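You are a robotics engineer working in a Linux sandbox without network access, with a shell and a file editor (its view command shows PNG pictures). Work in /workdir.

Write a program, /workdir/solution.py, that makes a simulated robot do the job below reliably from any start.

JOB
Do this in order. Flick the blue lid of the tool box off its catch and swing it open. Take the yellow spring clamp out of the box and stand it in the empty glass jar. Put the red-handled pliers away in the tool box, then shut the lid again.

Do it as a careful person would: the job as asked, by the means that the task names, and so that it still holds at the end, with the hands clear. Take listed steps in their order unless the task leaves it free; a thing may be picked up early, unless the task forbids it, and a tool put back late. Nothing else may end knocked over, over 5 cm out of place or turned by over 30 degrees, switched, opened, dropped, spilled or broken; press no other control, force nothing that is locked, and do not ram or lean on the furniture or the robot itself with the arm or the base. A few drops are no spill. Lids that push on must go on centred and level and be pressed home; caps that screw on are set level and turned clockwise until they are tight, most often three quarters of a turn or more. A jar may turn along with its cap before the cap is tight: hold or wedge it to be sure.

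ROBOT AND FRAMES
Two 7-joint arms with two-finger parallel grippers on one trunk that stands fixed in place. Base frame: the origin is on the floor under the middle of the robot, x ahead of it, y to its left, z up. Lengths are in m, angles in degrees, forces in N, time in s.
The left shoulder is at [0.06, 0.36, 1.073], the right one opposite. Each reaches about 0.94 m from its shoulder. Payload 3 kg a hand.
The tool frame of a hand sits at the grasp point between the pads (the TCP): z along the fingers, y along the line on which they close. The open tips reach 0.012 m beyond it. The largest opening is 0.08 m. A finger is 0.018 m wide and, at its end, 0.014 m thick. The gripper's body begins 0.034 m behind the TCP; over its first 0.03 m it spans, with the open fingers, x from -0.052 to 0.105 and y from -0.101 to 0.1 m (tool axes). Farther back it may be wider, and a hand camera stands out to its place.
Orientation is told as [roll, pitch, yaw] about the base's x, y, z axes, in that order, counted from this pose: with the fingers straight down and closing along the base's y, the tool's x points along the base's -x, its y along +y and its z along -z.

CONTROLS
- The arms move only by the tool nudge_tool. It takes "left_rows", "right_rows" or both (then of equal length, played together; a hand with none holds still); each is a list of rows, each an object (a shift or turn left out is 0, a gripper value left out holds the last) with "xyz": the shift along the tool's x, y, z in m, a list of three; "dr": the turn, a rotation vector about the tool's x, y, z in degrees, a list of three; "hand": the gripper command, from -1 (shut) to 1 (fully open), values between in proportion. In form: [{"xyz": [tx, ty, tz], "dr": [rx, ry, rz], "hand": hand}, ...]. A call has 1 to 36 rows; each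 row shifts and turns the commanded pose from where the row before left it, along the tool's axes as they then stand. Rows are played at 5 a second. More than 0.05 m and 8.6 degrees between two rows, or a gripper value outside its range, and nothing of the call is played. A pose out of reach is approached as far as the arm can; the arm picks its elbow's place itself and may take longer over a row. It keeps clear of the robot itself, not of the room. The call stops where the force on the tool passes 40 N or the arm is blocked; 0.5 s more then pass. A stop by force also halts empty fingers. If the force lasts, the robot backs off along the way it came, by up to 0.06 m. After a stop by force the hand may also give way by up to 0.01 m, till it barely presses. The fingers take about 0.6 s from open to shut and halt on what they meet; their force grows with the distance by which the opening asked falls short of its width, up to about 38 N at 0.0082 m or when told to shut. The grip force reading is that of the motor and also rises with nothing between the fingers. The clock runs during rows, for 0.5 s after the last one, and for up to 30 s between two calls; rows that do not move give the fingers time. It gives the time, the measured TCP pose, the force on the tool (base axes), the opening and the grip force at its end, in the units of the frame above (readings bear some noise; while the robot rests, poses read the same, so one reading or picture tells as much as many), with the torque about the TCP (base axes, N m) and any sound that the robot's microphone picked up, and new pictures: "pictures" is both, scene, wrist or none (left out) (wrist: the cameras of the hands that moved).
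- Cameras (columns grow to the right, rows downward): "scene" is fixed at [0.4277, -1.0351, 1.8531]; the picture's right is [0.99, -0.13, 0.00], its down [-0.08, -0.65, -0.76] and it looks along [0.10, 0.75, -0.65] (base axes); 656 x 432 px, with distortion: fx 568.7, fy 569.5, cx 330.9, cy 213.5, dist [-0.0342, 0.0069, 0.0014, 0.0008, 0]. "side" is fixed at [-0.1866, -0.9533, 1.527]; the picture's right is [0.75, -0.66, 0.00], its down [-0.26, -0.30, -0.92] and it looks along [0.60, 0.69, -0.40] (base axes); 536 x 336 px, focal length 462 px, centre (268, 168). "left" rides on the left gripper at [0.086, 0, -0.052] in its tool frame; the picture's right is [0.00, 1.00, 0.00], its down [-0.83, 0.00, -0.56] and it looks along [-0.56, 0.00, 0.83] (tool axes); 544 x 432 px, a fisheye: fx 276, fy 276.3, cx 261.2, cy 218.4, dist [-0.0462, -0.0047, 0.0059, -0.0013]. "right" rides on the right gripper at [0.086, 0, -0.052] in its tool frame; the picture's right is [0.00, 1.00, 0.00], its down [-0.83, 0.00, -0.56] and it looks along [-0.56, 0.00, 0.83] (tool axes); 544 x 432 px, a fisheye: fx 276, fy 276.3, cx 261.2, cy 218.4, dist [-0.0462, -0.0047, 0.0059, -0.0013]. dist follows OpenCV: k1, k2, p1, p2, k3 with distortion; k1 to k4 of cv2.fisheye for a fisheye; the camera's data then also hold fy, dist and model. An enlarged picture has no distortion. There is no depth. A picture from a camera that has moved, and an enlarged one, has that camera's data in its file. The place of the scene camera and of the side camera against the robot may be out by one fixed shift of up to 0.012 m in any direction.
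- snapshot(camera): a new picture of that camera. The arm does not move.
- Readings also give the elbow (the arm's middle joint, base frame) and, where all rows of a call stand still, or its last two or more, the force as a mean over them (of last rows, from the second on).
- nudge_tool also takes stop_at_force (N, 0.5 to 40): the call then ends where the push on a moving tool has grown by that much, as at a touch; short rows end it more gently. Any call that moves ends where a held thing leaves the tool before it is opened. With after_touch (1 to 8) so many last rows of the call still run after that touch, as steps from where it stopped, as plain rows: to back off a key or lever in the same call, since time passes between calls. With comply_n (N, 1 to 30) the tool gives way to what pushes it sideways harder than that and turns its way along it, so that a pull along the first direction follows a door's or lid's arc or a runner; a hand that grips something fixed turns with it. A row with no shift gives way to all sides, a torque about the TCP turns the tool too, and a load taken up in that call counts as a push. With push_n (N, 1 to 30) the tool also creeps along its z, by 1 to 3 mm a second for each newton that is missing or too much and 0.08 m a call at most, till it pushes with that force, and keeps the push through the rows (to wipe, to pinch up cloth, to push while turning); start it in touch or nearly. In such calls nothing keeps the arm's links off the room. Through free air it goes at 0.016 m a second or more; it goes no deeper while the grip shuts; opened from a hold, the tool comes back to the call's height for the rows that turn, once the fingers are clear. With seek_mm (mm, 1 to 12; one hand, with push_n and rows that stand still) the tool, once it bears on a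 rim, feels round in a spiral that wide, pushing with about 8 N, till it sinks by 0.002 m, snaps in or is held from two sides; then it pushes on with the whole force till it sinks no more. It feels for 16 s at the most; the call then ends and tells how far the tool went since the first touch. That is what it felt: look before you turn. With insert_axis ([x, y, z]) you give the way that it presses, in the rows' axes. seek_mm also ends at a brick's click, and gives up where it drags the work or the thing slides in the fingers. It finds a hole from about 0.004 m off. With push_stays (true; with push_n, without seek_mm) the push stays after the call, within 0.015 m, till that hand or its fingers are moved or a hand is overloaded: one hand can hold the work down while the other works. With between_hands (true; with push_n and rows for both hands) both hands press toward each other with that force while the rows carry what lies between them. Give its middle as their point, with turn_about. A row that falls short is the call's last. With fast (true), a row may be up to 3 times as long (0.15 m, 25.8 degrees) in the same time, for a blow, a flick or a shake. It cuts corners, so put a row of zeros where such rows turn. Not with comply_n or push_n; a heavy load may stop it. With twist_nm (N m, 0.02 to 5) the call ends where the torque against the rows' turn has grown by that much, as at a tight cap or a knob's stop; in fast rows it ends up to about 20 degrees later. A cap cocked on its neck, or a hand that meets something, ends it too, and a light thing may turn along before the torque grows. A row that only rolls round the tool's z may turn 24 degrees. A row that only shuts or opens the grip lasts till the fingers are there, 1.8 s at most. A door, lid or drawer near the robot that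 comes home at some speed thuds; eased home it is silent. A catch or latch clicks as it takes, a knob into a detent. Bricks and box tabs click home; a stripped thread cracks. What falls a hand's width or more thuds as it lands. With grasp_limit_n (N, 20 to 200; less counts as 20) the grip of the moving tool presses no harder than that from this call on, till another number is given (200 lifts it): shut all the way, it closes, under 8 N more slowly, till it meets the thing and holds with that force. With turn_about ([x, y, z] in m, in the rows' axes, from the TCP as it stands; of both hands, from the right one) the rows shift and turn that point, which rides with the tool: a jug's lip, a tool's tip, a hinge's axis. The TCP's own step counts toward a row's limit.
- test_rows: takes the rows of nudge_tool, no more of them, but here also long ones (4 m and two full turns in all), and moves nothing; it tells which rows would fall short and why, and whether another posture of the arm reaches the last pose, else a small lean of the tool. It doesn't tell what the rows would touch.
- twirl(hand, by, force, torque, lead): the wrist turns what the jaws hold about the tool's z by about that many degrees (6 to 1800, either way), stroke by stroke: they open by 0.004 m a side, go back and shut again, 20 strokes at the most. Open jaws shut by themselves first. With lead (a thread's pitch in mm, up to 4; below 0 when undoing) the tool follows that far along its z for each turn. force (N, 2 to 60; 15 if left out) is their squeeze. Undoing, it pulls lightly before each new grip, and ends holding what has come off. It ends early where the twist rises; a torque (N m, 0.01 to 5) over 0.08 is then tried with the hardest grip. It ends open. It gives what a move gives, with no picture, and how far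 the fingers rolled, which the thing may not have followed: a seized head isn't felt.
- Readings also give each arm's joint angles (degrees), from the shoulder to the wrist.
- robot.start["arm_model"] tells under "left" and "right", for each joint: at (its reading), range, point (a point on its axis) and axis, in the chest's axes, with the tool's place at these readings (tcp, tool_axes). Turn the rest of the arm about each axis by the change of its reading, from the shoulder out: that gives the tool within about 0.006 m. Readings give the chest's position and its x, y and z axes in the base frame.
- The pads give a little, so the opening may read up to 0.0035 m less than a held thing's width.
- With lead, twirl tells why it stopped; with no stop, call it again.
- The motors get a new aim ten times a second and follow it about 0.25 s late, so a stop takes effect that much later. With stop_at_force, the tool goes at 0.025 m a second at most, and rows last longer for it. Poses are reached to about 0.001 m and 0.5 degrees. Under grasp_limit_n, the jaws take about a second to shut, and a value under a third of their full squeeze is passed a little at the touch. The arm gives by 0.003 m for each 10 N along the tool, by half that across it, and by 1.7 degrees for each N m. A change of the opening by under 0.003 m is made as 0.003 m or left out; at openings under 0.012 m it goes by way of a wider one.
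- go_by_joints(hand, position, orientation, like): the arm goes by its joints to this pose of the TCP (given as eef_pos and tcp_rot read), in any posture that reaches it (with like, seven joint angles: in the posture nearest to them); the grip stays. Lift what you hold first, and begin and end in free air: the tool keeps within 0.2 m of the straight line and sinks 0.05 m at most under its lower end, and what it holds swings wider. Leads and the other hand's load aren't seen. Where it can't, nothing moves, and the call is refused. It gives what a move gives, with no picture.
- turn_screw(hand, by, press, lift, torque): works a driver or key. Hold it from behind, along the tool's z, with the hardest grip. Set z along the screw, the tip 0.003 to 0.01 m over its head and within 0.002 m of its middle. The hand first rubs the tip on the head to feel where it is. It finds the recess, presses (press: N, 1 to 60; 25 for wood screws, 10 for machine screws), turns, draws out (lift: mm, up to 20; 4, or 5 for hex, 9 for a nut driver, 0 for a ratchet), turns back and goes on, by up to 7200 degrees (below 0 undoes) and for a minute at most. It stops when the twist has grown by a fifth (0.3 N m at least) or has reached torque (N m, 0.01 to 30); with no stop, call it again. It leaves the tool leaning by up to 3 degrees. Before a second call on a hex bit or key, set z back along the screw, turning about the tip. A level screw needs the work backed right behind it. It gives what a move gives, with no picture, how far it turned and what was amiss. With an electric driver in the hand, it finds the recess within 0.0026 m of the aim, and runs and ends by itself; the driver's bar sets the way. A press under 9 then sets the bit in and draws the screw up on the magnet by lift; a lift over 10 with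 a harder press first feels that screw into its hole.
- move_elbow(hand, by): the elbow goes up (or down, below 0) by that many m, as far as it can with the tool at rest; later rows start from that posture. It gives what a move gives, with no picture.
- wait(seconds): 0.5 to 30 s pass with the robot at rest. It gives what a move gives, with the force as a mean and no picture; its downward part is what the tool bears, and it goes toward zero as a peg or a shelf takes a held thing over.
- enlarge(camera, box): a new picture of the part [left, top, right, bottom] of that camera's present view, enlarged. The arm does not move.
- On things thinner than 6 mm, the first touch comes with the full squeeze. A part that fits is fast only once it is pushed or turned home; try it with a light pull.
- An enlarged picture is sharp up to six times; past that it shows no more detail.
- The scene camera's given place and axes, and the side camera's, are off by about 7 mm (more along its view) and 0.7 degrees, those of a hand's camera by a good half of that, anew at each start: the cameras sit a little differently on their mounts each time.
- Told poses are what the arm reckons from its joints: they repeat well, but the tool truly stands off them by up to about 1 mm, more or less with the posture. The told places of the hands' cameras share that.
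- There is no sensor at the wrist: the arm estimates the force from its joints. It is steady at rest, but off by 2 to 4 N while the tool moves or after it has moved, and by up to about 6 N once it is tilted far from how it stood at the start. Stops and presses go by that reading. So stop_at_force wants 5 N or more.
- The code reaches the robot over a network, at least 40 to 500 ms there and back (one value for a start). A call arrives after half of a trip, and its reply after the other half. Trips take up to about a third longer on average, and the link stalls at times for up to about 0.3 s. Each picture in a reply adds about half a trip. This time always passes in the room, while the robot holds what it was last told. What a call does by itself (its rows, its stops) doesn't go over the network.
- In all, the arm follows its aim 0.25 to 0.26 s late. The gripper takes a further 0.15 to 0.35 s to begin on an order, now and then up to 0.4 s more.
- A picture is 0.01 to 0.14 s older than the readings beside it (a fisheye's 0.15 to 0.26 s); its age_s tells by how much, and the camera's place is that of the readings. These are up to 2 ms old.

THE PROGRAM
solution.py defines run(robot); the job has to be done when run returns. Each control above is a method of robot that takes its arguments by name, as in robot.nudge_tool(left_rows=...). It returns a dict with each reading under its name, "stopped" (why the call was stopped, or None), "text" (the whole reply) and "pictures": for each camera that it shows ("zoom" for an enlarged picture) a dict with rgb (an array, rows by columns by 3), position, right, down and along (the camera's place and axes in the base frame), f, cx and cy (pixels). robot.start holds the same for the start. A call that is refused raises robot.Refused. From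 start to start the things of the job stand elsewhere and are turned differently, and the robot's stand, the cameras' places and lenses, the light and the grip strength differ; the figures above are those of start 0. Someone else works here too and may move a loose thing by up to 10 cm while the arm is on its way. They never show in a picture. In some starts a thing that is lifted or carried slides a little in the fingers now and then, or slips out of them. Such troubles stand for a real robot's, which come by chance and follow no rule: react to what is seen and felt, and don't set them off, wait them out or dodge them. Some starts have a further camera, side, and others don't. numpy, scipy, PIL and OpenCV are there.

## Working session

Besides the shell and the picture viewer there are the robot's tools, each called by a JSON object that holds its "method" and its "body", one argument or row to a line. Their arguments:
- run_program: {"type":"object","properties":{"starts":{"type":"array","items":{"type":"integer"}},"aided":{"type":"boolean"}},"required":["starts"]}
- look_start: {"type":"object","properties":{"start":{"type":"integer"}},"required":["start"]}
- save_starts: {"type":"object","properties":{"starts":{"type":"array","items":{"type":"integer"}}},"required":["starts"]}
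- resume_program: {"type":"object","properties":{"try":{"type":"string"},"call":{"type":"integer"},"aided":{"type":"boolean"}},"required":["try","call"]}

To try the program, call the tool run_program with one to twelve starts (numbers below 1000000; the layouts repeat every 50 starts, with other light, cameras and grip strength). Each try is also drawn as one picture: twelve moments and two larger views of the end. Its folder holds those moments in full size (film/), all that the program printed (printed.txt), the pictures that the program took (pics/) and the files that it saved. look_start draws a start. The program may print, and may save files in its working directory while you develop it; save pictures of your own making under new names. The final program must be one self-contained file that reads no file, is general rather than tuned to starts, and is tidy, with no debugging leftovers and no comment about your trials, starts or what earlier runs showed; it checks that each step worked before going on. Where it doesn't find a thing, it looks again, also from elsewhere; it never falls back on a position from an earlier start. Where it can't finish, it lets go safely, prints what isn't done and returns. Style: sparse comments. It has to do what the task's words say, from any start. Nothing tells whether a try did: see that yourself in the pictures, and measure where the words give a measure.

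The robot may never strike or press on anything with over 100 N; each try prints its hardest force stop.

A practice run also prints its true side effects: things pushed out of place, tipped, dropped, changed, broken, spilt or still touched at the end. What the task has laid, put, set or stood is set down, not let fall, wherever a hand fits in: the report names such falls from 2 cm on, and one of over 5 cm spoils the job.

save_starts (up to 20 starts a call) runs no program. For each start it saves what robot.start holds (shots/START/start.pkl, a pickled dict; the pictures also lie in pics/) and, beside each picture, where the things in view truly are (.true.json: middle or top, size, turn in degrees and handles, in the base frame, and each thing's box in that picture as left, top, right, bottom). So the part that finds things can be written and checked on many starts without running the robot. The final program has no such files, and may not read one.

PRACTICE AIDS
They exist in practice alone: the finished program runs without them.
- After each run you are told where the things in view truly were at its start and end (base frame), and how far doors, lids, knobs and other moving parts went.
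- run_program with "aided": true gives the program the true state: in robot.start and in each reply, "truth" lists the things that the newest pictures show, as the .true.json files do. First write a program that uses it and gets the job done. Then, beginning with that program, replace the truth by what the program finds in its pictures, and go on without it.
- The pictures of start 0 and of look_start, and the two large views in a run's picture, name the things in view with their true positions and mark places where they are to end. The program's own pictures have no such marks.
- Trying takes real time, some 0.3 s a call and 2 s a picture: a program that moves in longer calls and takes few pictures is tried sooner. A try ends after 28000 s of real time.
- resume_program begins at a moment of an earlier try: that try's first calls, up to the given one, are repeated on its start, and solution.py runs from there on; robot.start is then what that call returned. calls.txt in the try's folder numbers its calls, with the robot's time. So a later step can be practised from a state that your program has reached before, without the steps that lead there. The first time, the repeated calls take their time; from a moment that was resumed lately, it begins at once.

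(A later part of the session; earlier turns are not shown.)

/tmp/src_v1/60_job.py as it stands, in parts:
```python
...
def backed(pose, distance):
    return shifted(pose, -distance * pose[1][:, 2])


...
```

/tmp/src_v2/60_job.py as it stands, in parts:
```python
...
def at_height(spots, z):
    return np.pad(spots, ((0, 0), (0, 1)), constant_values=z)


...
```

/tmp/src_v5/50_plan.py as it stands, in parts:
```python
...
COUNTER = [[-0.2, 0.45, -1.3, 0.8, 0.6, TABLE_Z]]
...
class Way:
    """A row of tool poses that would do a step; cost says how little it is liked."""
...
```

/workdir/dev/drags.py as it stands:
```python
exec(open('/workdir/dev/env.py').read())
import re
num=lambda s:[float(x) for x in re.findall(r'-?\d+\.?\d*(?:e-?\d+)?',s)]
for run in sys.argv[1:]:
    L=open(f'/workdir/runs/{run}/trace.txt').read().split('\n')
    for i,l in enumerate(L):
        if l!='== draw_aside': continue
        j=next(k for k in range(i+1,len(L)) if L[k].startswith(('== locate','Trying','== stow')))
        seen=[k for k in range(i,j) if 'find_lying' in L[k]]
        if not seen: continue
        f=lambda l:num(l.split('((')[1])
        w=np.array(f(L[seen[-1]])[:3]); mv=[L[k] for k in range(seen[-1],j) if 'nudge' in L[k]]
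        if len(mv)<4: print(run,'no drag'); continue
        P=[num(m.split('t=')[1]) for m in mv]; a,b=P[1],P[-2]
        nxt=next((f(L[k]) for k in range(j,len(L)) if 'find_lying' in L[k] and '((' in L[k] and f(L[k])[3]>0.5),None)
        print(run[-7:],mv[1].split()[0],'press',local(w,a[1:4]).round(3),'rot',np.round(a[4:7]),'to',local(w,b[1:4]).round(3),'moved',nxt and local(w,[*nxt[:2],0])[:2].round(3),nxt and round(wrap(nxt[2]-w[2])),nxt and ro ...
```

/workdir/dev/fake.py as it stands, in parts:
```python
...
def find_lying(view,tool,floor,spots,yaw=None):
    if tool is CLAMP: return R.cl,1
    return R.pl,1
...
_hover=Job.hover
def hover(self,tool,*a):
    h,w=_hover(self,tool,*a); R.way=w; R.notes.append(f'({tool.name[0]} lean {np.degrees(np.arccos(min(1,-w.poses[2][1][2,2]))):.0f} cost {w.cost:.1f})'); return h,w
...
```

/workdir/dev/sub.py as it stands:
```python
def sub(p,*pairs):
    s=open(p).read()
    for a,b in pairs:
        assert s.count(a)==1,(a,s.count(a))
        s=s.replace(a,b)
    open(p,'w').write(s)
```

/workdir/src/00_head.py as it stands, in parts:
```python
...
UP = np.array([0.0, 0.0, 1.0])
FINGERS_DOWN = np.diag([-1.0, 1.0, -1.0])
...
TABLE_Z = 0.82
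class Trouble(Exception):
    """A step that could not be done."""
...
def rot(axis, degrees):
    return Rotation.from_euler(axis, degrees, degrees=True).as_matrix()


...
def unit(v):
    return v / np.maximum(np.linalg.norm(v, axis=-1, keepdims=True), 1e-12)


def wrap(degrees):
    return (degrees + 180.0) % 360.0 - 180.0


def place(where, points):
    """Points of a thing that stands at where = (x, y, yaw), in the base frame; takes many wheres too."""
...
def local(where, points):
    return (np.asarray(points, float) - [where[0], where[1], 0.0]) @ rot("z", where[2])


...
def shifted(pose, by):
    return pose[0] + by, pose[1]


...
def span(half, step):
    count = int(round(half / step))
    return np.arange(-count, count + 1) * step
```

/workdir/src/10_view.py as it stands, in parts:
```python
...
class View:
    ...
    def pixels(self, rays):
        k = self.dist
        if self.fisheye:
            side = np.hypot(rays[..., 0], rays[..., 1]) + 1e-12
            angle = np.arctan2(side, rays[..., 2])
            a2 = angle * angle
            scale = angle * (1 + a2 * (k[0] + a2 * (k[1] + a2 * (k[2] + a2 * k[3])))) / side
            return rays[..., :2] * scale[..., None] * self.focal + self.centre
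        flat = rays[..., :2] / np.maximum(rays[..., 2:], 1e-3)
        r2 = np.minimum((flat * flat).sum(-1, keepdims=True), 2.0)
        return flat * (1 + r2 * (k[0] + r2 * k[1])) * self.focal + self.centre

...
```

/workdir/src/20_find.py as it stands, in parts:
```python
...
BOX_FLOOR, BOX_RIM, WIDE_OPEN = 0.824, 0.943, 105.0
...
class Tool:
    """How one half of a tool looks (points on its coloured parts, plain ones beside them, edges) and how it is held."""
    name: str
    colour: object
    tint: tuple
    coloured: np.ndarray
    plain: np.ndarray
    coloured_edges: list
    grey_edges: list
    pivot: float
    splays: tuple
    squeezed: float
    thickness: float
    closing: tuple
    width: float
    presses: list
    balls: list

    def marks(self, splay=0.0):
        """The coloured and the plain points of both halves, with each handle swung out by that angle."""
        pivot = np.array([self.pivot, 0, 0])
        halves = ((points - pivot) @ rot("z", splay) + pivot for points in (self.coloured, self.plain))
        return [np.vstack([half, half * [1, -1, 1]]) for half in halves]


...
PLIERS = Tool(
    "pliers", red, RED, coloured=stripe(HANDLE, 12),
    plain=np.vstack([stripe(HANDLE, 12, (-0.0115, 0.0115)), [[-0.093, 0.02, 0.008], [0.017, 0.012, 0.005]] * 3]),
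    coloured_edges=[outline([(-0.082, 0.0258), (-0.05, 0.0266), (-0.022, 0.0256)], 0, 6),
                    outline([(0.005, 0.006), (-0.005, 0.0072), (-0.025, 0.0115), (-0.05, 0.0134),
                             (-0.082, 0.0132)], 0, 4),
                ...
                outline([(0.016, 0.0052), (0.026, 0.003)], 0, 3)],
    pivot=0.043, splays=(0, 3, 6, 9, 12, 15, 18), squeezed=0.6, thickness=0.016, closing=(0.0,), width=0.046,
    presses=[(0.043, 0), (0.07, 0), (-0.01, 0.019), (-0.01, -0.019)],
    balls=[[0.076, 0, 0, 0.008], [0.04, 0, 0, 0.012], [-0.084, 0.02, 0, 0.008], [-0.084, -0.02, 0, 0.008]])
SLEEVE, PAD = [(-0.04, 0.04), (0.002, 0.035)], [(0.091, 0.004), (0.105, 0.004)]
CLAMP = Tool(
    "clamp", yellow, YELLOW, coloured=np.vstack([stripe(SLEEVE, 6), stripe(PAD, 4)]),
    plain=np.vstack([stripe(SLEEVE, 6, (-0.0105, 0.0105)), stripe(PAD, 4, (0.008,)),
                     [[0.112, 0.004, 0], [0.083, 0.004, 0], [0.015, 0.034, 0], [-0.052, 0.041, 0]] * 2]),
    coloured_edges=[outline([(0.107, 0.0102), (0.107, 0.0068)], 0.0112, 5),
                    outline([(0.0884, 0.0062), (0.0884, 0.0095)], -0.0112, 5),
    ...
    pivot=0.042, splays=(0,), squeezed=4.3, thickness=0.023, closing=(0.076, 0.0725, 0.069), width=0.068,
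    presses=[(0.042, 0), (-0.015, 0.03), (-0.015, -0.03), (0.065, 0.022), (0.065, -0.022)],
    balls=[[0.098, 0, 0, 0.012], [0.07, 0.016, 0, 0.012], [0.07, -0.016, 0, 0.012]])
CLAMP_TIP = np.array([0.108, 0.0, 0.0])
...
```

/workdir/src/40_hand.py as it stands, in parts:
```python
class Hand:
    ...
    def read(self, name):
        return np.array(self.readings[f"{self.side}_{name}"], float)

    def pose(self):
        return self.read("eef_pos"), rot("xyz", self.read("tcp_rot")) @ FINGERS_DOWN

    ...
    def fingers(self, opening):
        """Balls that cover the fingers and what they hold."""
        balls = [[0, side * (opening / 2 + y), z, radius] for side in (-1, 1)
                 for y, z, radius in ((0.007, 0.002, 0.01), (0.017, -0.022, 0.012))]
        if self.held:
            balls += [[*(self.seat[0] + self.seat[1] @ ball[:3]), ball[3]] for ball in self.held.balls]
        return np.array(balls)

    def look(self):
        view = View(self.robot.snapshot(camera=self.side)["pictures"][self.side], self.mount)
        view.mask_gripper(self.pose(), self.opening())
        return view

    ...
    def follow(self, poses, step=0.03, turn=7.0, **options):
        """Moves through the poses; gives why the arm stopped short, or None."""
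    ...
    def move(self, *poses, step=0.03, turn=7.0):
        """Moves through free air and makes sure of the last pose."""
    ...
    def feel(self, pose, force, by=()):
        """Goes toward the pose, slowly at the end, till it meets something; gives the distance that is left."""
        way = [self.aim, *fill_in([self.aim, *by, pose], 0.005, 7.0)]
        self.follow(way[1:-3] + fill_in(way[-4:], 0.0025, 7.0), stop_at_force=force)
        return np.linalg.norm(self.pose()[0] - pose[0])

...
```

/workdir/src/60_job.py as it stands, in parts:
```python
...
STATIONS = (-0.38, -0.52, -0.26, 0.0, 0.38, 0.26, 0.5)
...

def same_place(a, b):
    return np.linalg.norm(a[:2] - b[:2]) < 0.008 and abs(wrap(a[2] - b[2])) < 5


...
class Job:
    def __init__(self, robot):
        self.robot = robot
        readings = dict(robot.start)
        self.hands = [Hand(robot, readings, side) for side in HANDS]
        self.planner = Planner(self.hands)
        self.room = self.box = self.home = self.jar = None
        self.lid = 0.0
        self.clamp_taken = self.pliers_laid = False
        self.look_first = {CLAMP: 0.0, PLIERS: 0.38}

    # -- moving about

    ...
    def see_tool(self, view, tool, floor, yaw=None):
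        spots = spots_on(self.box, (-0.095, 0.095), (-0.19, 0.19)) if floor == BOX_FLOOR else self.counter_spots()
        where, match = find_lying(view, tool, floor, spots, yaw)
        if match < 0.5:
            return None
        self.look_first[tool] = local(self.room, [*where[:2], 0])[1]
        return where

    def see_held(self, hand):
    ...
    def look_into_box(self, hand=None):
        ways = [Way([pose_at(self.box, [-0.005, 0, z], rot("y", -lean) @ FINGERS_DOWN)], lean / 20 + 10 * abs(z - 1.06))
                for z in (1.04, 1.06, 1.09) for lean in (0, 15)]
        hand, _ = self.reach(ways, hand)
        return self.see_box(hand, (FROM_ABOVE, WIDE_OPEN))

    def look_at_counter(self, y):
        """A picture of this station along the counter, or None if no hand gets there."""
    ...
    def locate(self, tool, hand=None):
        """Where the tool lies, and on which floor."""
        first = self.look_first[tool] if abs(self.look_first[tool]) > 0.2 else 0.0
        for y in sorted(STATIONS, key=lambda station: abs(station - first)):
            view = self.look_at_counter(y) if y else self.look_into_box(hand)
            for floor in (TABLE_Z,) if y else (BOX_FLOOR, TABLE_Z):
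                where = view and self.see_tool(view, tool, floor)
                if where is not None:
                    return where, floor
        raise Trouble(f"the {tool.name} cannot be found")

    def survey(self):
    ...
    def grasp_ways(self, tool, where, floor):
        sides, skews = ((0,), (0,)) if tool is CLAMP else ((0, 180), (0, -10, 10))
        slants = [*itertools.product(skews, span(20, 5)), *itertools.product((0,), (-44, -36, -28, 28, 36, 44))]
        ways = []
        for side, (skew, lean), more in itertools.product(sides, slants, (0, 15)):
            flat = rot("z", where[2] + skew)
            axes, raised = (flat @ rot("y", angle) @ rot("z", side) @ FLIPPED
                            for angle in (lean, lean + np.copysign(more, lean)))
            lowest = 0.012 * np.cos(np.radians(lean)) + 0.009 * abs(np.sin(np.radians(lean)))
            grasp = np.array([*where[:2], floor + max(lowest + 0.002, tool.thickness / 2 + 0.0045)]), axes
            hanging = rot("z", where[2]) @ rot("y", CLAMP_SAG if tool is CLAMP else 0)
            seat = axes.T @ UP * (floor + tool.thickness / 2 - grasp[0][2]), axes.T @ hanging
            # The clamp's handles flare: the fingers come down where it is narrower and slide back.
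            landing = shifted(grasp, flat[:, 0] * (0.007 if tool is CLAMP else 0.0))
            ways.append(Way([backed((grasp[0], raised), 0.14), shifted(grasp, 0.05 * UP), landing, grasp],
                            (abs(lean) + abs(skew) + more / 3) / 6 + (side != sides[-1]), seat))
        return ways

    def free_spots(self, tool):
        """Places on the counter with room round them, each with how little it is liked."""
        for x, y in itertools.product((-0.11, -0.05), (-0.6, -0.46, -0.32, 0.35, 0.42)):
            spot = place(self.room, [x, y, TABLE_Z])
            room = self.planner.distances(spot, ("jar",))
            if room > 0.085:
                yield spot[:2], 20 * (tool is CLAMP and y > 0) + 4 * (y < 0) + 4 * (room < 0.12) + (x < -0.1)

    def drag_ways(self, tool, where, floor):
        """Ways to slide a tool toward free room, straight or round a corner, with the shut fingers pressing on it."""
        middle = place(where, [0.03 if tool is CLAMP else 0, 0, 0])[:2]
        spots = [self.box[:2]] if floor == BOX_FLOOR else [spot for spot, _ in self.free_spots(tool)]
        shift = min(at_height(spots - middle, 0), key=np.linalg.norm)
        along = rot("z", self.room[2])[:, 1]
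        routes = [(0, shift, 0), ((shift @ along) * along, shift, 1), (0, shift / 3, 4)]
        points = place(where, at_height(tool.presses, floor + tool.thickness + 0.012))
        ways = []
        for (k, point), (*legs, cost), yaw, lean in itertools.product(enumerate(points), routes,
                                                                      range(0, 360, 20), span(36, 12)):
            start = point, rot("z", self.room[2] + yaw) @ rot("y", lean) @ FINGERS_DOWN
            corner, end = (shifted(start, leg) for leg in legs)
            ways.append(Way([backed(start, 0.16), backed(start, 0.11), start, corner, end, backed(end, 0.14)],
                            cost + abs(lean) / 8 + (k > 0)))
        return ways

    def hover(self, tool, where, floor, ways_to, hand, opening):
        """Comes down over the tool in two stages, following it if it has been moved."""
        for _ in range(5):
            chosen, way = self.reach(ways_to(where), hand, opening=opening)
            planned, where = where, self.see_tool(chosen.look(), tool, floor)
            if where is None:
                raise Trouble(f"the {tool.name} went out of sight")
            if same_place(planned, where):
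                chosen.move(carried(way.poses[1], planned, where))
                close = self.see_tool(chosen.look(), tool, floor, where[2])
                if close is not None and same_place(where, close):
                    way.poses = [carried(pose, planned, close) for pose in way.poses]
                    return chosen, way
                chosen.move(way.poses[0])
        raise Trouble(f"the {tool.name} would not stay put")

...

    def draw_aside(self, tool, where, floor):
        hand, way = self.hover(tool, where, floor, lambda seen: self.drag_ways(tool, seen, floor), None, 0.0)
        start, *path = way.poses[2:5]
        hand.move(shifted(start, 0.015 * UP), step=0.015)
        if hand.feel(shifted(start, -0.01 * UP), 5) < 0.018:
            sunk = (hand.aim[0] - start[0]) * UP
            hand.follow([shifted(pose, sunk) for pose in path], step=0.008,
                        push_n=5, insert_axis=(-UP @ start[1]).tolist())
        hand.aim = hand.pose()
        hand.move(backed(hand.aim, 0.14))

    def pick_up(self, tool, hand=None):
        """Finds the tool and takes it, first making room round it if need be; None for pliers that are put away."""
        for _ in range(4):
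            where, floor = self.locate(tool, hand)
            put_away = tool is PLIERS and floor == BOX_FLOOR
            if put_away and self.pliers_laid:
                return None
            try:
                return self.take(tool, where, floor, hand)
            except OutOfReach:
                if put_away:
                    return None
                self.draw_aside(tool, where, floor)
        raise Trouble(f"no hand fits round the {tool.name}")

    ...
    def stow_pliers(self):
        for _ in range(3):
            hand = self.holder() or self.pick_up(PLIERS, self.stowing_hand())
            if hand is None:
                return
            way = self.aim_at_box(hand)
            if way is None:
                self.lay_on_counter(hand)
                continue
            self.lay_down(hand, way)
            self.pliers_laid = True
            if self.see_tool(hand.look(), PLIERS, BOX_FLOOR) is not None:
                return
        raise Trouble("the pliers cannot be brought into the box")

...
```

View /tmp/a.png

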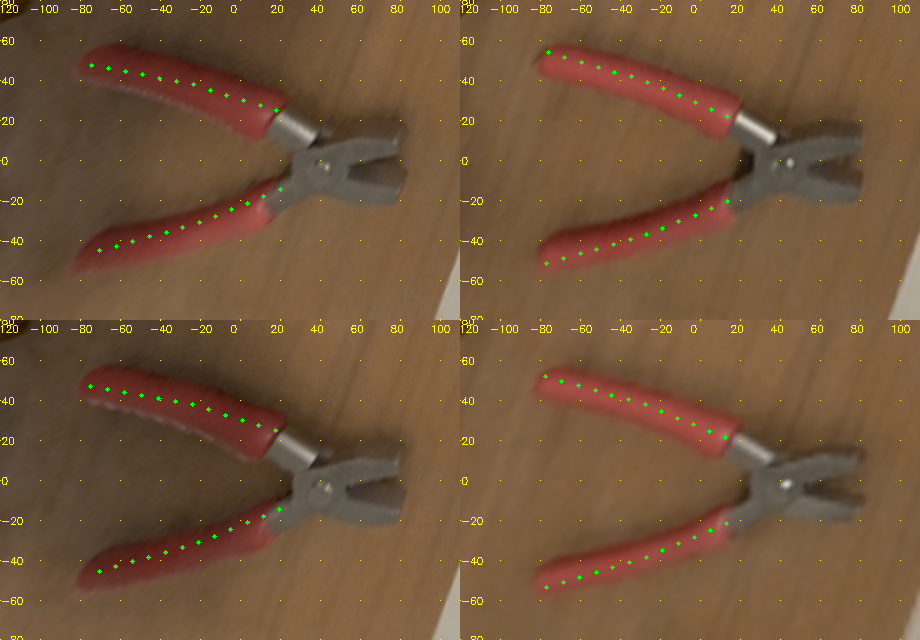

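```bash
cd /workdir; cp -r src /tmp/src_v6; cat > /tmp/e.py <<'E'
exec(open('/workdir/dev/sub.py').read())
sub('src/10_view.py',
('a2 = angle * angle','a2 = np.minimum(angle * angle, 2.0)'))
sub('src/20_find.py',
('splays=(0, 3, 6, 9, 12, 15, 18)','splays=(0, 2, 4, 6, 8, 10, 12, 14, 16)'),
('    presses: list\n','    pushes: list\n'),
('''    presses=[(0.043, 0), (0.07, 0), (-0.01, 0.019), (-0.01, -0.019)],
''','''    pushes=[(-0.045, 0, 90, 0), (-0.045, 0, -90, 0), (-0.045, 0, 0, 1), (0.01, 0.04, -90, 1), (0.01, -0.04, 90, 1),
            (0.05, 0.032, -90, 2), (0.05, -0.032, 90, 2), (0.043, 0, None, 6), (0.07, 0, None, 7)],
'''),
('''    presses=[(0.042, 0), (-0.015, 0.03), (-0.015, -0.03), (0.065, 0.022), (0.065, -0.022)],
''','''    pushes=[(-0.015, 0, 90, 1), (-0.015, 0, -90, 1), (-0.015, 0, 0, 0), (0.04, 0.049, -90, 0), (0.04, -0.049, 90, 0),
            (0.126, 0, 180, 2), (-0.064, 0.036, 0, 2), (-0.064, -0.036, 0, 2), (0.042, 0, None, 6)],
'''),
('''    """How one half of a tool looks (points on its coloured parts, plain ones beside them, edges) and how it is held."""
''','''    """How one half of a tool looks (points on its coloured parts, plain ones beside them, edges) and how it is held.

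    A push is a place for the fingertips (x, y), the way it works (None on top of the tool) and its cost."""
'''))
s=open('src/60_job.py').read()
a=s.index('    def drag_ways('); b=s.index('    def hover(')
s=s[:a]+'''    def push_ways(self, tool, where, floor):
        """Ways to slide a tool toward free room with the shut fingers."""
        middle = place(where, [0.03 if tool is CLAMP else 0, 0, 0])[:2]
        spots = [self.box[:2]] if floor == BOX_FLOOR else [spot for spot, _ in self.free_spots(tool)]
        straight = min(at_height(spots - middle, 0), key=np.linalg.norm)
        along = rot("z", self.room[2])[:, 1]
        routes = [(straight, 0), ((straight @ along) * along, 1), (straight / 3, 4)]
        ways = []
        for push, (shift, detour) in itertools.product(tool.pushes, routes):
            x, y, heading, cost = push
            askew = 0 if heading is None else abs(wrap(np.degrees(np.arctan2(shift[1], shift[0])) - where[2] - heading))
            if askew > 65 or np.linalg.norm(shift) < 0.008:
                continue
            shift = unit(shift) * min(np.linalg.norm(shift) + 0.01, 0.11)
            cost += detour + askew / 30 + 2 * self.pushes_made.count(push)
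            for yaw, lean in itertools.product(range(0, 360, 18), span(48, 12)):
                axes = rot("z", self.room[2] + yaw) @ rot("y", lean) @ FINGERS_DOWN
                start = place(where, [x, y, floor + tips_below(lean) + 0.002]), axes
                end = shifted(start, shift)
                ways.append(Way([backed(start, 0.16), backed(start, 0.12), shifted(start, 0.035 * UP), start, end,
                                 shifted(end, 0.035 * UP), backed(end, 0.14)], cost + abs(lean) / 10, push))
        return ways

'''+s[b:]
a=s.index('    def draw_aside('); b=s.index('    def pick_up(')
s=s[:a]+'''    def push_aside(self, tool, where, floor):
        hand, way = self.hover(tool, where, floor, lambda seen: self.push_ways(tool, seen, floor), None, 0.0)
        self.pushes_made.append(way.note)
        above, start, end, *out = way.poses[2:]
        hand.move(above, step=0.015)
        on_top = hand.feel(start, 6) > 0.004
        force = {"push_n": 6, "insert_axis": (-UP @ start[1]).tolist()} if on_top else {"stop_at_force": 15}
        hand.follow([shifted(hand.aim, end[0] - start[0])], step=0.005, **force)
        hand.aim = hand.pose()
        hand.move(*(shifted(pose, (hand.aim[0] - end[0]) * [1, 1, 0]) for pose in out), step=0.015)

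'''+s[b:]
open('src/60_job.py','w').write(s)
sub('src/60_job.py',
('self.draw_aside(tool, where, floor)','self.push_aside(tool, where, floor)'),
('''def same_place(a, b):''','''def tips_below(lean):
    return 0.012 * np.cos(np.radians(lean)) + 0.009 * abs(np.sin(np.radians(lean)))


def same_place(a, b):'''),
('''            lowest = 0.012 * np.cos(np.radians(lean)) + 0.009 * abs(np.sin(np.radians(lean)))
            grasp = np.array([*where[:2], floor + max(lowest + 0.002, tool.thickness / 2 + 0.0045)]), axes
''','''            grasp = np.array([*where[:2], floor + max(tips_below(lean) + 0.002, tool.thickness / 2 + 0.0045)]), axes
'''),
('''        self.look_first = {CLAMP: 0.0, PLIERS: 0.38}
''','''        self.look_first = {CLAMP: 0.0, PLIERS: 0.38}
        self.pushes_made = []
'''),
('''        where, match = find_lying(view, tool, floor, spots, yaw)
        if match < 0.5:
            return None
        self.look_first[tool] = local(self.room, [*where[:2], 0])[1]
        return where
''','''        steep = unit(view.position - at_height(spots, floor))[:, 2] > 0.3
        where, match = find_lying(view, tool, floor, spots[steep], yaw)
        if match < 0.5 or local(self.room, [*where[:2], 0])[0] < COUNTER[0][0]:
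            return None, 0.0
        return where, match
'''),
('''        """Where the tool lies, and on which floor."""
        first = self.look_first[tool] if abs(self.look_first[tool]) > 0.2 else 0.0
        for y in sorted(STATIONS, key=lambda station: abs(station - first)):
            view = self.look_at_counter(y) if y else self.look_into_box(hand)
            for floor in (TABLE_Z,) if y else (BOX_FLOOR, TABLE_Z):
                where = view and self.see_tool(view, tool, floor)
                if where is not None:
                    return where, floor
        raise Trouble(f"the {tool.name} cannot be found")
''','''        """Where the tool lies, and on which floor; a doubtful sighting has to wait for a better one."""
        first = self.look_first[tool] if abs(self.look_first[tool]) > 0.2 else 0.0
        where, match, floor = None, 0.0, None
        for y in sorted(STATIONS, key=lambda station: abs(station - first)):
            view = self.look_at_counter(y) if y else self.look_into_box(hand)
            floors = () if view is None else (TABLE_Z,) if y else (BOX_FLOOR, TABLE_Z)
            sightings = [(*self.see_tool(view, tool, z), z) for z in floors]
            where, match, floor = max([(where, match, floor), *sightings], key=lambda sighting: sighting[1])
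            if match > 0.68:
                break
        if where is None:
            raise Trouble(f"the {tool.name} cannot be found")
        self.look_first[tool] = local(self.room, [*where[:2], 0])[1]
        return where, floor
'''),
('''            planned, where = where, self.see_tool(chosen.look(), tool, floor)
''','''            planned, (where, _) = where, self.see_tool(chosen.look(), tool, floor)
'''),
('''                close = self.see_tool(chosen.look(), tool, floor, where[2])
''','''                close, _ = self.see_tool(chosen.look(), tool, floor, where[2])
'''),
('''            if self.see_tool(hand.look(), PLIERS, BOX_FLOOR) is not None:
''','''            if self.see_tool(hand.look(), PLIERS, BOX_FLOOR)[0] is not None:
'''))
E
python /tmp/e.py; sed -i 's/draw_aside/push_aside/g; s/drag_ways/push_ways/g' dev/hooks.py dev/fake.py dev/fuzz.py dev/drags.py; dev/build.sh; cat dev/fuzz.py; sed -n 60,117p dev/fake.py
```

```text
1671 solution.py
__name__='x'
exec(open('/workdir/dev/fake.py').read())
def outline_pts(tool): return lattice(np.linspace(-0.088,0.085,8) if tool is PLIERS else np.linspace(-0.046,0.108,8),[-0.026,0,0.026] if tool is PLIERS else [-0.042,0,0.042],[0.83])
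def fuzz(seed,kind):
    global R
    rng=np.random.default_rng(seed); n=int(rng.integers(50))
    R=Fake(n,False); R.notes=[]; t=time.time(); job=Job(R); R.step='survey'; job.survey()
    job.note_room(R.box); job.note_box(R.box,105.0); job.home=job.box; R.box=job.roomy_place(); job.note_box(R.box,105.0)
    tool=PLIERS if kind in('pl','front') else CLAMP
    for _ in range(10000):
        if kind=='pl': l=[rng.uniform(-0.17,0.12),rng.uniform(0.2,0.32) if rng.random()<0.7 else rng.uniform(0.32,0.62),rng.uniform(0,360)]
        elif kind=='front': l=[rng.uniform(-0.18,-0.12),rng.uniform(-0.1,0.25),rng.uniform(0,360)]
        elif kind=='in': l=[rng.uniform(-0.06,0.06),rng.uniform(-0.14,0.14),180+rng.uniform(-45,45)]
        else: l=[rng.uniform(-0.17,0.1),rng.uniform(-0.6,-0.2),rng.uniform(0,360)]
        w=np.array([*place(R.box,[l[0],l[1],0])[:2],R.box[2]+l[2]]); P=place(w,outline_pts(tool)); L=local(R.box,P)
        inside=(np.abs(L[:,:2])<[0.11,0.2]).all(1)
        if job.planner.distances(P,('box','furniture','jar')).min()>0.002 and (inside.all() if kind=='in' else not inside.any()): break
    if tool is PLIERS: R.pl=w; job.note_jar(job.jar,JAR+CLAMP_IN_JAR)
    else: R.cl=w
    floor=BOX_FLOOR if kind=='in' else TABLE_Z
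    job.locate=lambda tool,hand=None:((R.pl if tool is PLIERS else R.cl),floor)
    try:
        if tool is PLIERS:
            R.step='stow_pliers'; job.stow_pliers()
        else:
            R.step='move_clamp'; job.move_clamp()
        res='ok'
    except Trouble as e: res=f'FAIL {e}'
    print(kind,seed,n,np.round(l,3),res,' '.join(R.notes),round(time.time()-t),'s',flush=True)
for seed in range(int(sys.argv[2]),int(sys.argv[3])): fuzz(seed,sys.argv[1])
find_held=lambda view,tool,pose,guess:(guess,1)
fit_held=lambda view,tool,pose,guesses:(guesses[0],1)
jar_has_moved=lambda v,j:False
_aside=Job.push_aside
def aside(self,tool,where,floor):
    _aside(self,tool,where,floor); w=R.way
    new=np.array([*(where[:2]+0.92*(w.poses[4][0]-w.poses[2][0])[:2]),where[2]]); R.notes.append('DRAG')
    if tool is CLAMP: R.cl=new
    else: R.pl=new
Job.push_aside=aside
_lay=Job.lay_down
def lay(self,hand,way):
    seat=hand.seat; _lay(self,hand,way); p,A=way.poses[1]; x=(A@seat[1])[:,0]
    if np.abs(local(self.box,p)[1])>0.2:
        R.pl=np.array([*(p+A@seat[0])[:2],np.degrees(np.arctan2(x[1],x[0]))]); R.notes.append('STAGE')
Job.lay_down=lay
standing_match=lambda v,j:1
_hover=Job.hover
def hover(self,tool,*a):
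    h,w=_hover(self,tool,*a); R.way=w; R.notes.append(f'({tool.name[0]} lean {np.degrees(np.arccos(min(1,-w.poses[2][1][2,2]))):.0f} cost {w.cost:.1f})'); return h,w
Job.hover=hover
_pt=Job.pinching_tab
def pt(self,hand,angle,pitches):
    R.notes.append(str(pitches).replace(' ','')); return _pt(self,hand,angle,pitches)
Job.pinching_tab=pt
_ch=Planner.rank
def ch(self,ways,hands,*a,**k):
    try: out=_ch(self,ways,hands,*a,**k)
    except OutOfReach:
        if R.v: print('  plan',R.step,len(ways),[h.side for h in hands],None)
        raise
    o=out[0]
    if R.v: print('  plan',R.step,len(ways),[h.side for h in hands],(o[1].side,o[2].round(),o[0].note if not isinstance(o[0].note,tuple) else '',o[0].poses[-1][0]))
    if len(hands)==2: R.notes.append(o[1].side[0])
    return out
Planner.rank=ch
_tr=Planner.travel
def tr(self,*a):
    ok=_tr(self,*a)
    if not ok: R.notes.append('NOROUTE')
    return ok
Planner.travel=tr
def go(n,verbose=False):
    global R
    R=Fake(n,verbose); R.notes=[]; t=time.time()
    try:
        job=Job(R)
        for name in ('survey','open_lid','move_clamp','stow_pliers','shut_lid'):
            R.step=name; j=R.jcalls; getattr(job,name)(); R.notes.append(f'{name[:5]}:{R.jcalls-j}')
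        for h in job.hands: job.park(h)
        res='ok'
    except Trouble as e:
        res=f'FAIL {R.step} {e}'
        if verbose: traceback.print_exc()
    print(n,res,'calls',R.calls,'rows',R.rows,' '.join(R.notes),round(time.time()-t),'s',flush=True)
if __name__=='__main__':
    a=[int(x) for x in sys.argv[1:] if x!='v']
    for n in a: go(n,'v' in sys.argv)
```

```bash
cd /workdir && ls && wc -l src/*.py && cat src/00_head.py src/10_view.py
```

```text
dev
pics
runs
shots
solution.py
src
start0
  108 src/00_head.py
  167 src/10_view.py
  288 src/20_find.py
   89 src/30_arm.py
  131 src/40_hand.py
  171 src/50_plan.py
  639 src/60_job.py
 1593 total
"""Open the tool box, stand its spring clamp in the jar, put the pliers in the box and shut it."""
import itertools
import warnings
from contextlib import contextmanager, suppress
from dataclasses import dataclass

import cv2
import numpy as np
from scipy.spatial.distance import cdist
from scipy.spatial.transform import Rotation

warnings.filterwarnings("ignore", message="Gimbal lock")

HANDS = ("right", "left")
UP = np.array([0.0, 0.0, 1.0])
FINGERS_DOWN = np.diag([-1.0, 1.0, -1.0])
FULL_OPENING = 0.08
TABLE_Z = 0.82


class Trouble(Exception):
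    """A step that could not be done."""


class OutOfReach(Trouble):
    """No arm can go the way asked."""


# ---------------------------------------------------------------- geometry

def rot(axis, degrees):
    return Rotation.from_euler(axis, degrees, degrees=True).as_matrix()


def rotvec(degrees):
    return Rotation.from_rotvec(degrees, degrees=True).as_matrix()


def turn_between(a, b):
    return Rotation.from_matrix(a.T @ b).as_rotvec(degrees=True)


def unit(v):
    return v / np.maximum(np.linalg.norm(v, axis=-1, keepdims=True), 1e-12)


def wrap(degrees):
    return (degrees + 180.0) % 360.0 - 180.0


def place(where, points):
    """Points of a thing that stands at where = (x, y, yaw), in the base frame; takes many wheres too."""
    where, points = np.asarray(where, float), np.asarray(points, float)
    x, y, yaw = (where[..., k].reshape(where.shape[:-1] + (1,) * (points.ndim - 1)) for k in range(3))
    cos, sin = np.cos(np.radians(yaw)), np.sin(np.radians(yaw))
    ahead, left, up = np.moveaxis(points, -1, 0)
    return np.stack(np.broadcast_arrays(x + cos * ahead - sin * left, y + sin * ahead + cos * left, up), -1)


def local(where, points):
    return (np.asarray(points, float) - [where[0], where[1], 0.0]) @ rot("z", where[2])


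def pose_at(where, point, axes):
    return place(where, point), rot("z", where[2]) @ axes


def carried(pose, before, after):
    """The pose, moved along with a thing from one place to another."""
    return pose_at(after, local(before, pose[0]), rot("z", -before[2]) @ pose[1])


def shifted(pose, by):
    return pose[0] + by, pose[1]


def backed(pose, distance):
    return shifted(pose, -distance * pose[1][:, 2])


def apart(a, b):
    """How far two poses are from each other, with a degree counted as 2 mm."""
    return np.linalg.norm(a[0] - b[0]) + 0.002 * np.linalg.norm(turn_between(a[1], b[1]))


def fill_in(poses, step, turn):
    """The way through the poses in small steps, less the first pose."""
    way = []
    for (start, before), (end, after) in itertools.pairwise(poses):
        swing = turn_between(before, after)
        count = int(max(np.linalg.norm(end - start) / step, np.linalg.norm(swing) / turn)) + 1
        way += [(start + (end - start) * k / count, before @ rotvec(swing * k / count)) for k in range(1, count + 1)]
    return way


def lattice(*axes):
    return np.stack(np.meshgrid(*axes, indexing="ij"), -1).reshape(-1, len(axes))


def at_height(spots, z):
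    return np.pad(spots, ((0, 0), (0, 1)), constant_values=z)


def span(half, step):
    count = int(round(half / step))
    return np.arange(-count, count + 1) * step


# ---------------------------------------------------------------- pictures

GREY, BLUE, GREEN, YELLOW, RED = (1 / 3, 1 / 3, 1 / 3), (-1, 0, 1), (-1, 1, 0), (0.5, 0.5, -1), (1, -2, 1)


class View:
    """A picture with its lens; mount corrects the camera's told place (shift, turn in its axes)."""

    def __init__(self, picture, mount=np.zeros(6)):
        self.rgb = np.asarray(picture["rgb"])
        u, _, v = np.linalg.svd(np.array([picture[k] for k in ("right", "down", "along")], float))
        self.position = np.array(picture["position"], float) + mount[:3] @ (u @ v)
        self.axes = rotvec(mount[3:]).T @ (u @ v)
        self.focal = np.array([picture["f"], picture.get("fy", picture["f"])], float)
        self.centre = np.array([picture["cx"], picture["cy"]], float)
        self.dist = np.array(picture.get("dist", np.zeros(5)), float)
        self.fisheye = picture.get("model") == "fisheye"
        self.log = np.log(cv2.GaussianBlur(self.rgb.astype(np.float32), (0, 0), 0.8) + 8)
        self.open = np.zeros(self.rgb.shape[:2], np.float32)
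        self.open[3:-3, 3:-3] = 1
        if self.fisheye:
            rows, columns = np.indices(self.open.shape)
            self.open *= np.hypot(columns - self.centre[0], rows - self.centre[1]) < 0.96 * self.focal[0]

    def mask_gripper(self, pose, opening):
        def drawn(points):
            return self.project(pose[0] + np.array(points) @ pose[1].T).round().astype(np.int32)

        for side in (-1, 1):
            tip = lattice([-0.01, 0.01], side * (opening / 2 + np.array([-0.002, 0.016])), [0.013, -0.005])
            root = lattice([-0.011, 0.011], side * (opening / 2 + np.array([0.005, 0.029])), [-0.02, -0.034])
            cv2.fillConvexPoly(self.open, cv2.convexHull(drawn(np.vstack([tip, root]))), 0)
        body = drawn(lattice([0.022], span(0.1, 0.01), [-0.034]))
        cv2.fillPoly(self.open, [np.vstack([body, [[body[-1, 0], 2000], [body[0, 0], 2000]]]).astype(np.int32)], 0)

    def pixels(self, rays):
        k = self.dist
        if self.fisheye:
            side = np.hypot(rays[..., 0], rays[..., 1]) + 1e-12
            angle = np.arctan2(side, rays[..., 2])
            a2 = np.minimum(angle * angle, 2.0)
            scale = angle * (1 + a2 * (k[0] + a2 * (k[1] + a2 * (k[2] + a2 * k[3])))) / side
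            return rays[..., :2] * scale[..., None] * self.focal + self.centre
        flat = rays[..., :2] / np.maximum(rays[..., 2:], 1e-3)
        r2 = np.minimum((flat * flat).sum(-1, keepdims=True), 2.0)
        return flat * (1 + r2 * (k[0] + r2 * k[1])) * self.focal + self.centre

    def project(self, points):
        return self.pixels((np.asarray(points, float) - self.position) @ self.axes.T)

    def shows(self, uv):
        return sample(self.open, uv) > 0.5

    def contrast(self, red, green, blue):
        return self.log @ np.array([red, green, blue], np.float32)


def sample(image, uv):
    flat = np.ascontiguousarray(uv, np.float32).reshape(-1, 2)
    padded = np.pad(flat, ((0, -len(flat) % 256), (0, 0))).reshape(-1, 256, 2)
    values = cv2.remap(image, padded, None, cv2.INTER_LINEAR).reshape(-1, *image.shape[2:])
    return values[:len(flat)].reshape(uv.shape[:-1] + image.shape[2:])


def best_fit(score, trials, steps, rounds=4):
    """The best of the trials, refined on ever finer lattices, and its score."""
    for k in range(rounds + 1):
        values = np.concatenate([score(part) for part in np.array_split(trials, len(trials) // 4000 + 1)])
        best = trials[values.argmax()]
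        trials = best + lattice(*[span(2, 1) * step / 2 ** (k + 1) for step in steps])
    return best, values.max()


def edge(start, end, high_side, count):
    """Points along an edge, each with a neighbour along it and one on its high side."""
    start, end = np.array(start, float), np.array(end, float)
    points = start + np.outer((np.arange(count) + 0.5) / count, end - start)
    return np.stack([points, points + 0.001 * unit(end - start), points + 0.001 * np.array(high_side)], 1)


def outline(corners, z, count):
    """Edges from corner to corner (x, y), with the high side on the right."""
    corners = at_height(np.array(corners), z)
    return np.concatenate([edge(a, b, np.cross(unit(b - a), UP), count) for a, b in itertools.pairwise(corners)])


def both_sides(*edges):
    edges = np.concatenate(edges)
    return np.concatenate([edges, edges * [1, -1, 1]])


def edge_normals(uv):
    along = unit(uv[..., 1, :] - uv[..., 0, :])
    normal = np.stack([-along[..., 1], along[..., 0]], -1)
    return normal * np.sign(((uv[..., 2, :] - uv[..., 0, :]) * normal).sum(-1, keepdims=True))


def edge_steps(image, uv, reach):
    normal = edge_normals(uv)
    return sample(image, uv[..., 0, :] + reach * normal) - sample(image, uv[..., 0, :] - reach * normal)


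def fit_edges(view, tint, pixels_of, guess, sigma, reaches, least, either=False):
    """Adjusts the parameters till the edges lie on steps of their tint in the picture.

    Returns them with the share of the edge points in sight that agree."""
    x, sigma = np.array(guess, float), np.array(sigma, float)
    agree = 0.0
    for reach in reaches:
        uv = pixels_of(x)
        at, normal = uv[:, 0], edge_normals(uv)
        ok = view.shows(at)
        if ok.sum() < 10:
            return x, 0.0
        offsets = span(reach + 2.5, 0.5)
        across = at[:, None] + offsets[:, None] * normal[:, None]
        profile = (sample(view.log, across) * np.reshape(tint, (-1, 1, 3))).sum(-1)
        answer = profile[:, 8:-2] - profile[:, 2:-8]
        answer = np.where(np.reshape(either, (-1, 1)), np.abs(answer), answer)
        offsets = offsets[5:-5]
        best = (answer * np.exp(-0.5 * (offsets / reach) ** 2))[:, 1:-1].argmax(1) + 1
        before, peak, after = (answer[np.arange(len(at)), best + d] for d in (-1, 0, 1))
        miss = offsets[best] + np.clip(0.25 * (after - before) / np.maximum(2 * peak - before - after, 1e-6), -1, 1)
        trust = ok * np.clip(peak / least - 0.5, 0, 1)
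        slope = np.stack([((pixels_of(x + 0.01 * d)[:, 0] - at) * normal).sum(-1) * 100 for d in np.diag(sigma)], 1)
        step = np.zeros(len(x))
        for scale in (reach, reach / 2, max(reach / 4, 0.7), max(reach / 4, 0.7)):
            weight = trust / (1 + ((miss - slope @ step) / scale) ** 2) ** 2 / 2
            step = np.linalg.solve(slope.T * weight @ slope + np.eye(len(x)),
                                   slope.T @ (weight * miss) - (x - guess) / sigma)
        x += step * sigma
        agree = ((np.abs(miss - slope @ step) < 1.5) & (trust > 0.3)).sum() / ok.sum()
    return x, agree


# ---------------------------------------------------------------- hand cameras

CAMERA_PLACE = np.array([0.0864, 0.0, -0.0517])
CAMERA_AXES = np.array([[0.0, 1.0, 0.0], [-0.827, 0.0, -0.5622], [-0.5622, 0.0, 0.827]])


def finger_edges(opening):
    """Edges of the fingers in the tool frame, and which of them may be lighter on either side."""
    y = opening / 2
    pad = both_sides(edge([0.0088, y + 0.0092, -0.004], [0.0088, y + 0.0092, 0.0098], [0, 1, 0], 14),
                     edge([0.0075, y + 0.008, -0.0046], [-0.008, y + 0.008, -0.0046], [0, 1, 0], 12))
    rim = both_sides(edge([0.0088, y + 0.0144, -0.004], [0.0088, y + 0.0144, 0.0098], [0, 1, 0], 6),
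                     edge([0.0088, y + 0.001, 0.0108], [0.0088, y + 0.0135, 0.0108], [0, 0, 1], 8),
                     edge([-0.0088, y + 0.001, -0.0046], [-0.0088, y + 0.007, -0.0046], [0, 0, 1], 4),
                     edge([0.0088, y + 0.0166, -0.0062], [0.0088, y + 0.0258, -0.0195], [0, 1, 0], 6))
    return np.concatenate([pad, rim]), np.arange(len(pad) + len(rim)) >= len(pad)


def find_mount(picture, opening):
    """How a hand camera sits off its told place, from where it sees its own fingers."""
    view = View(picture)
    edges, either = finger_edges(opening)
    rays = (edges - CAMERA_PLACE) @ CAMERA_AXES.T
    shifts = lattice(span(0.0091, 0.0007), span(0.0091, 0.0007), span(0.013, 0.001))
    steps = edge_steps(view.contrast(*GREY), view.pixels(rays[::2] - shifts[:, None, None]), 2.0)
    score = np.clip(np.where(either[::2], np.abs(steps), steps), -0.3, 0.3).mean(1)
    guess = np.append(shifts[score.argmax()], 0.0)
    x, agree = fit_edges(view, GREY, lambda x: view.pixels((rays - x[:3]) @ rot("z", x[3])), guess,
                         [0.003, 0.003, 0.003, 0.4], (4, 3, 2, 2), 0.08, either=either)
    return np.array([*x[:3], 0.0, 0.0, x[3]]), agree
```

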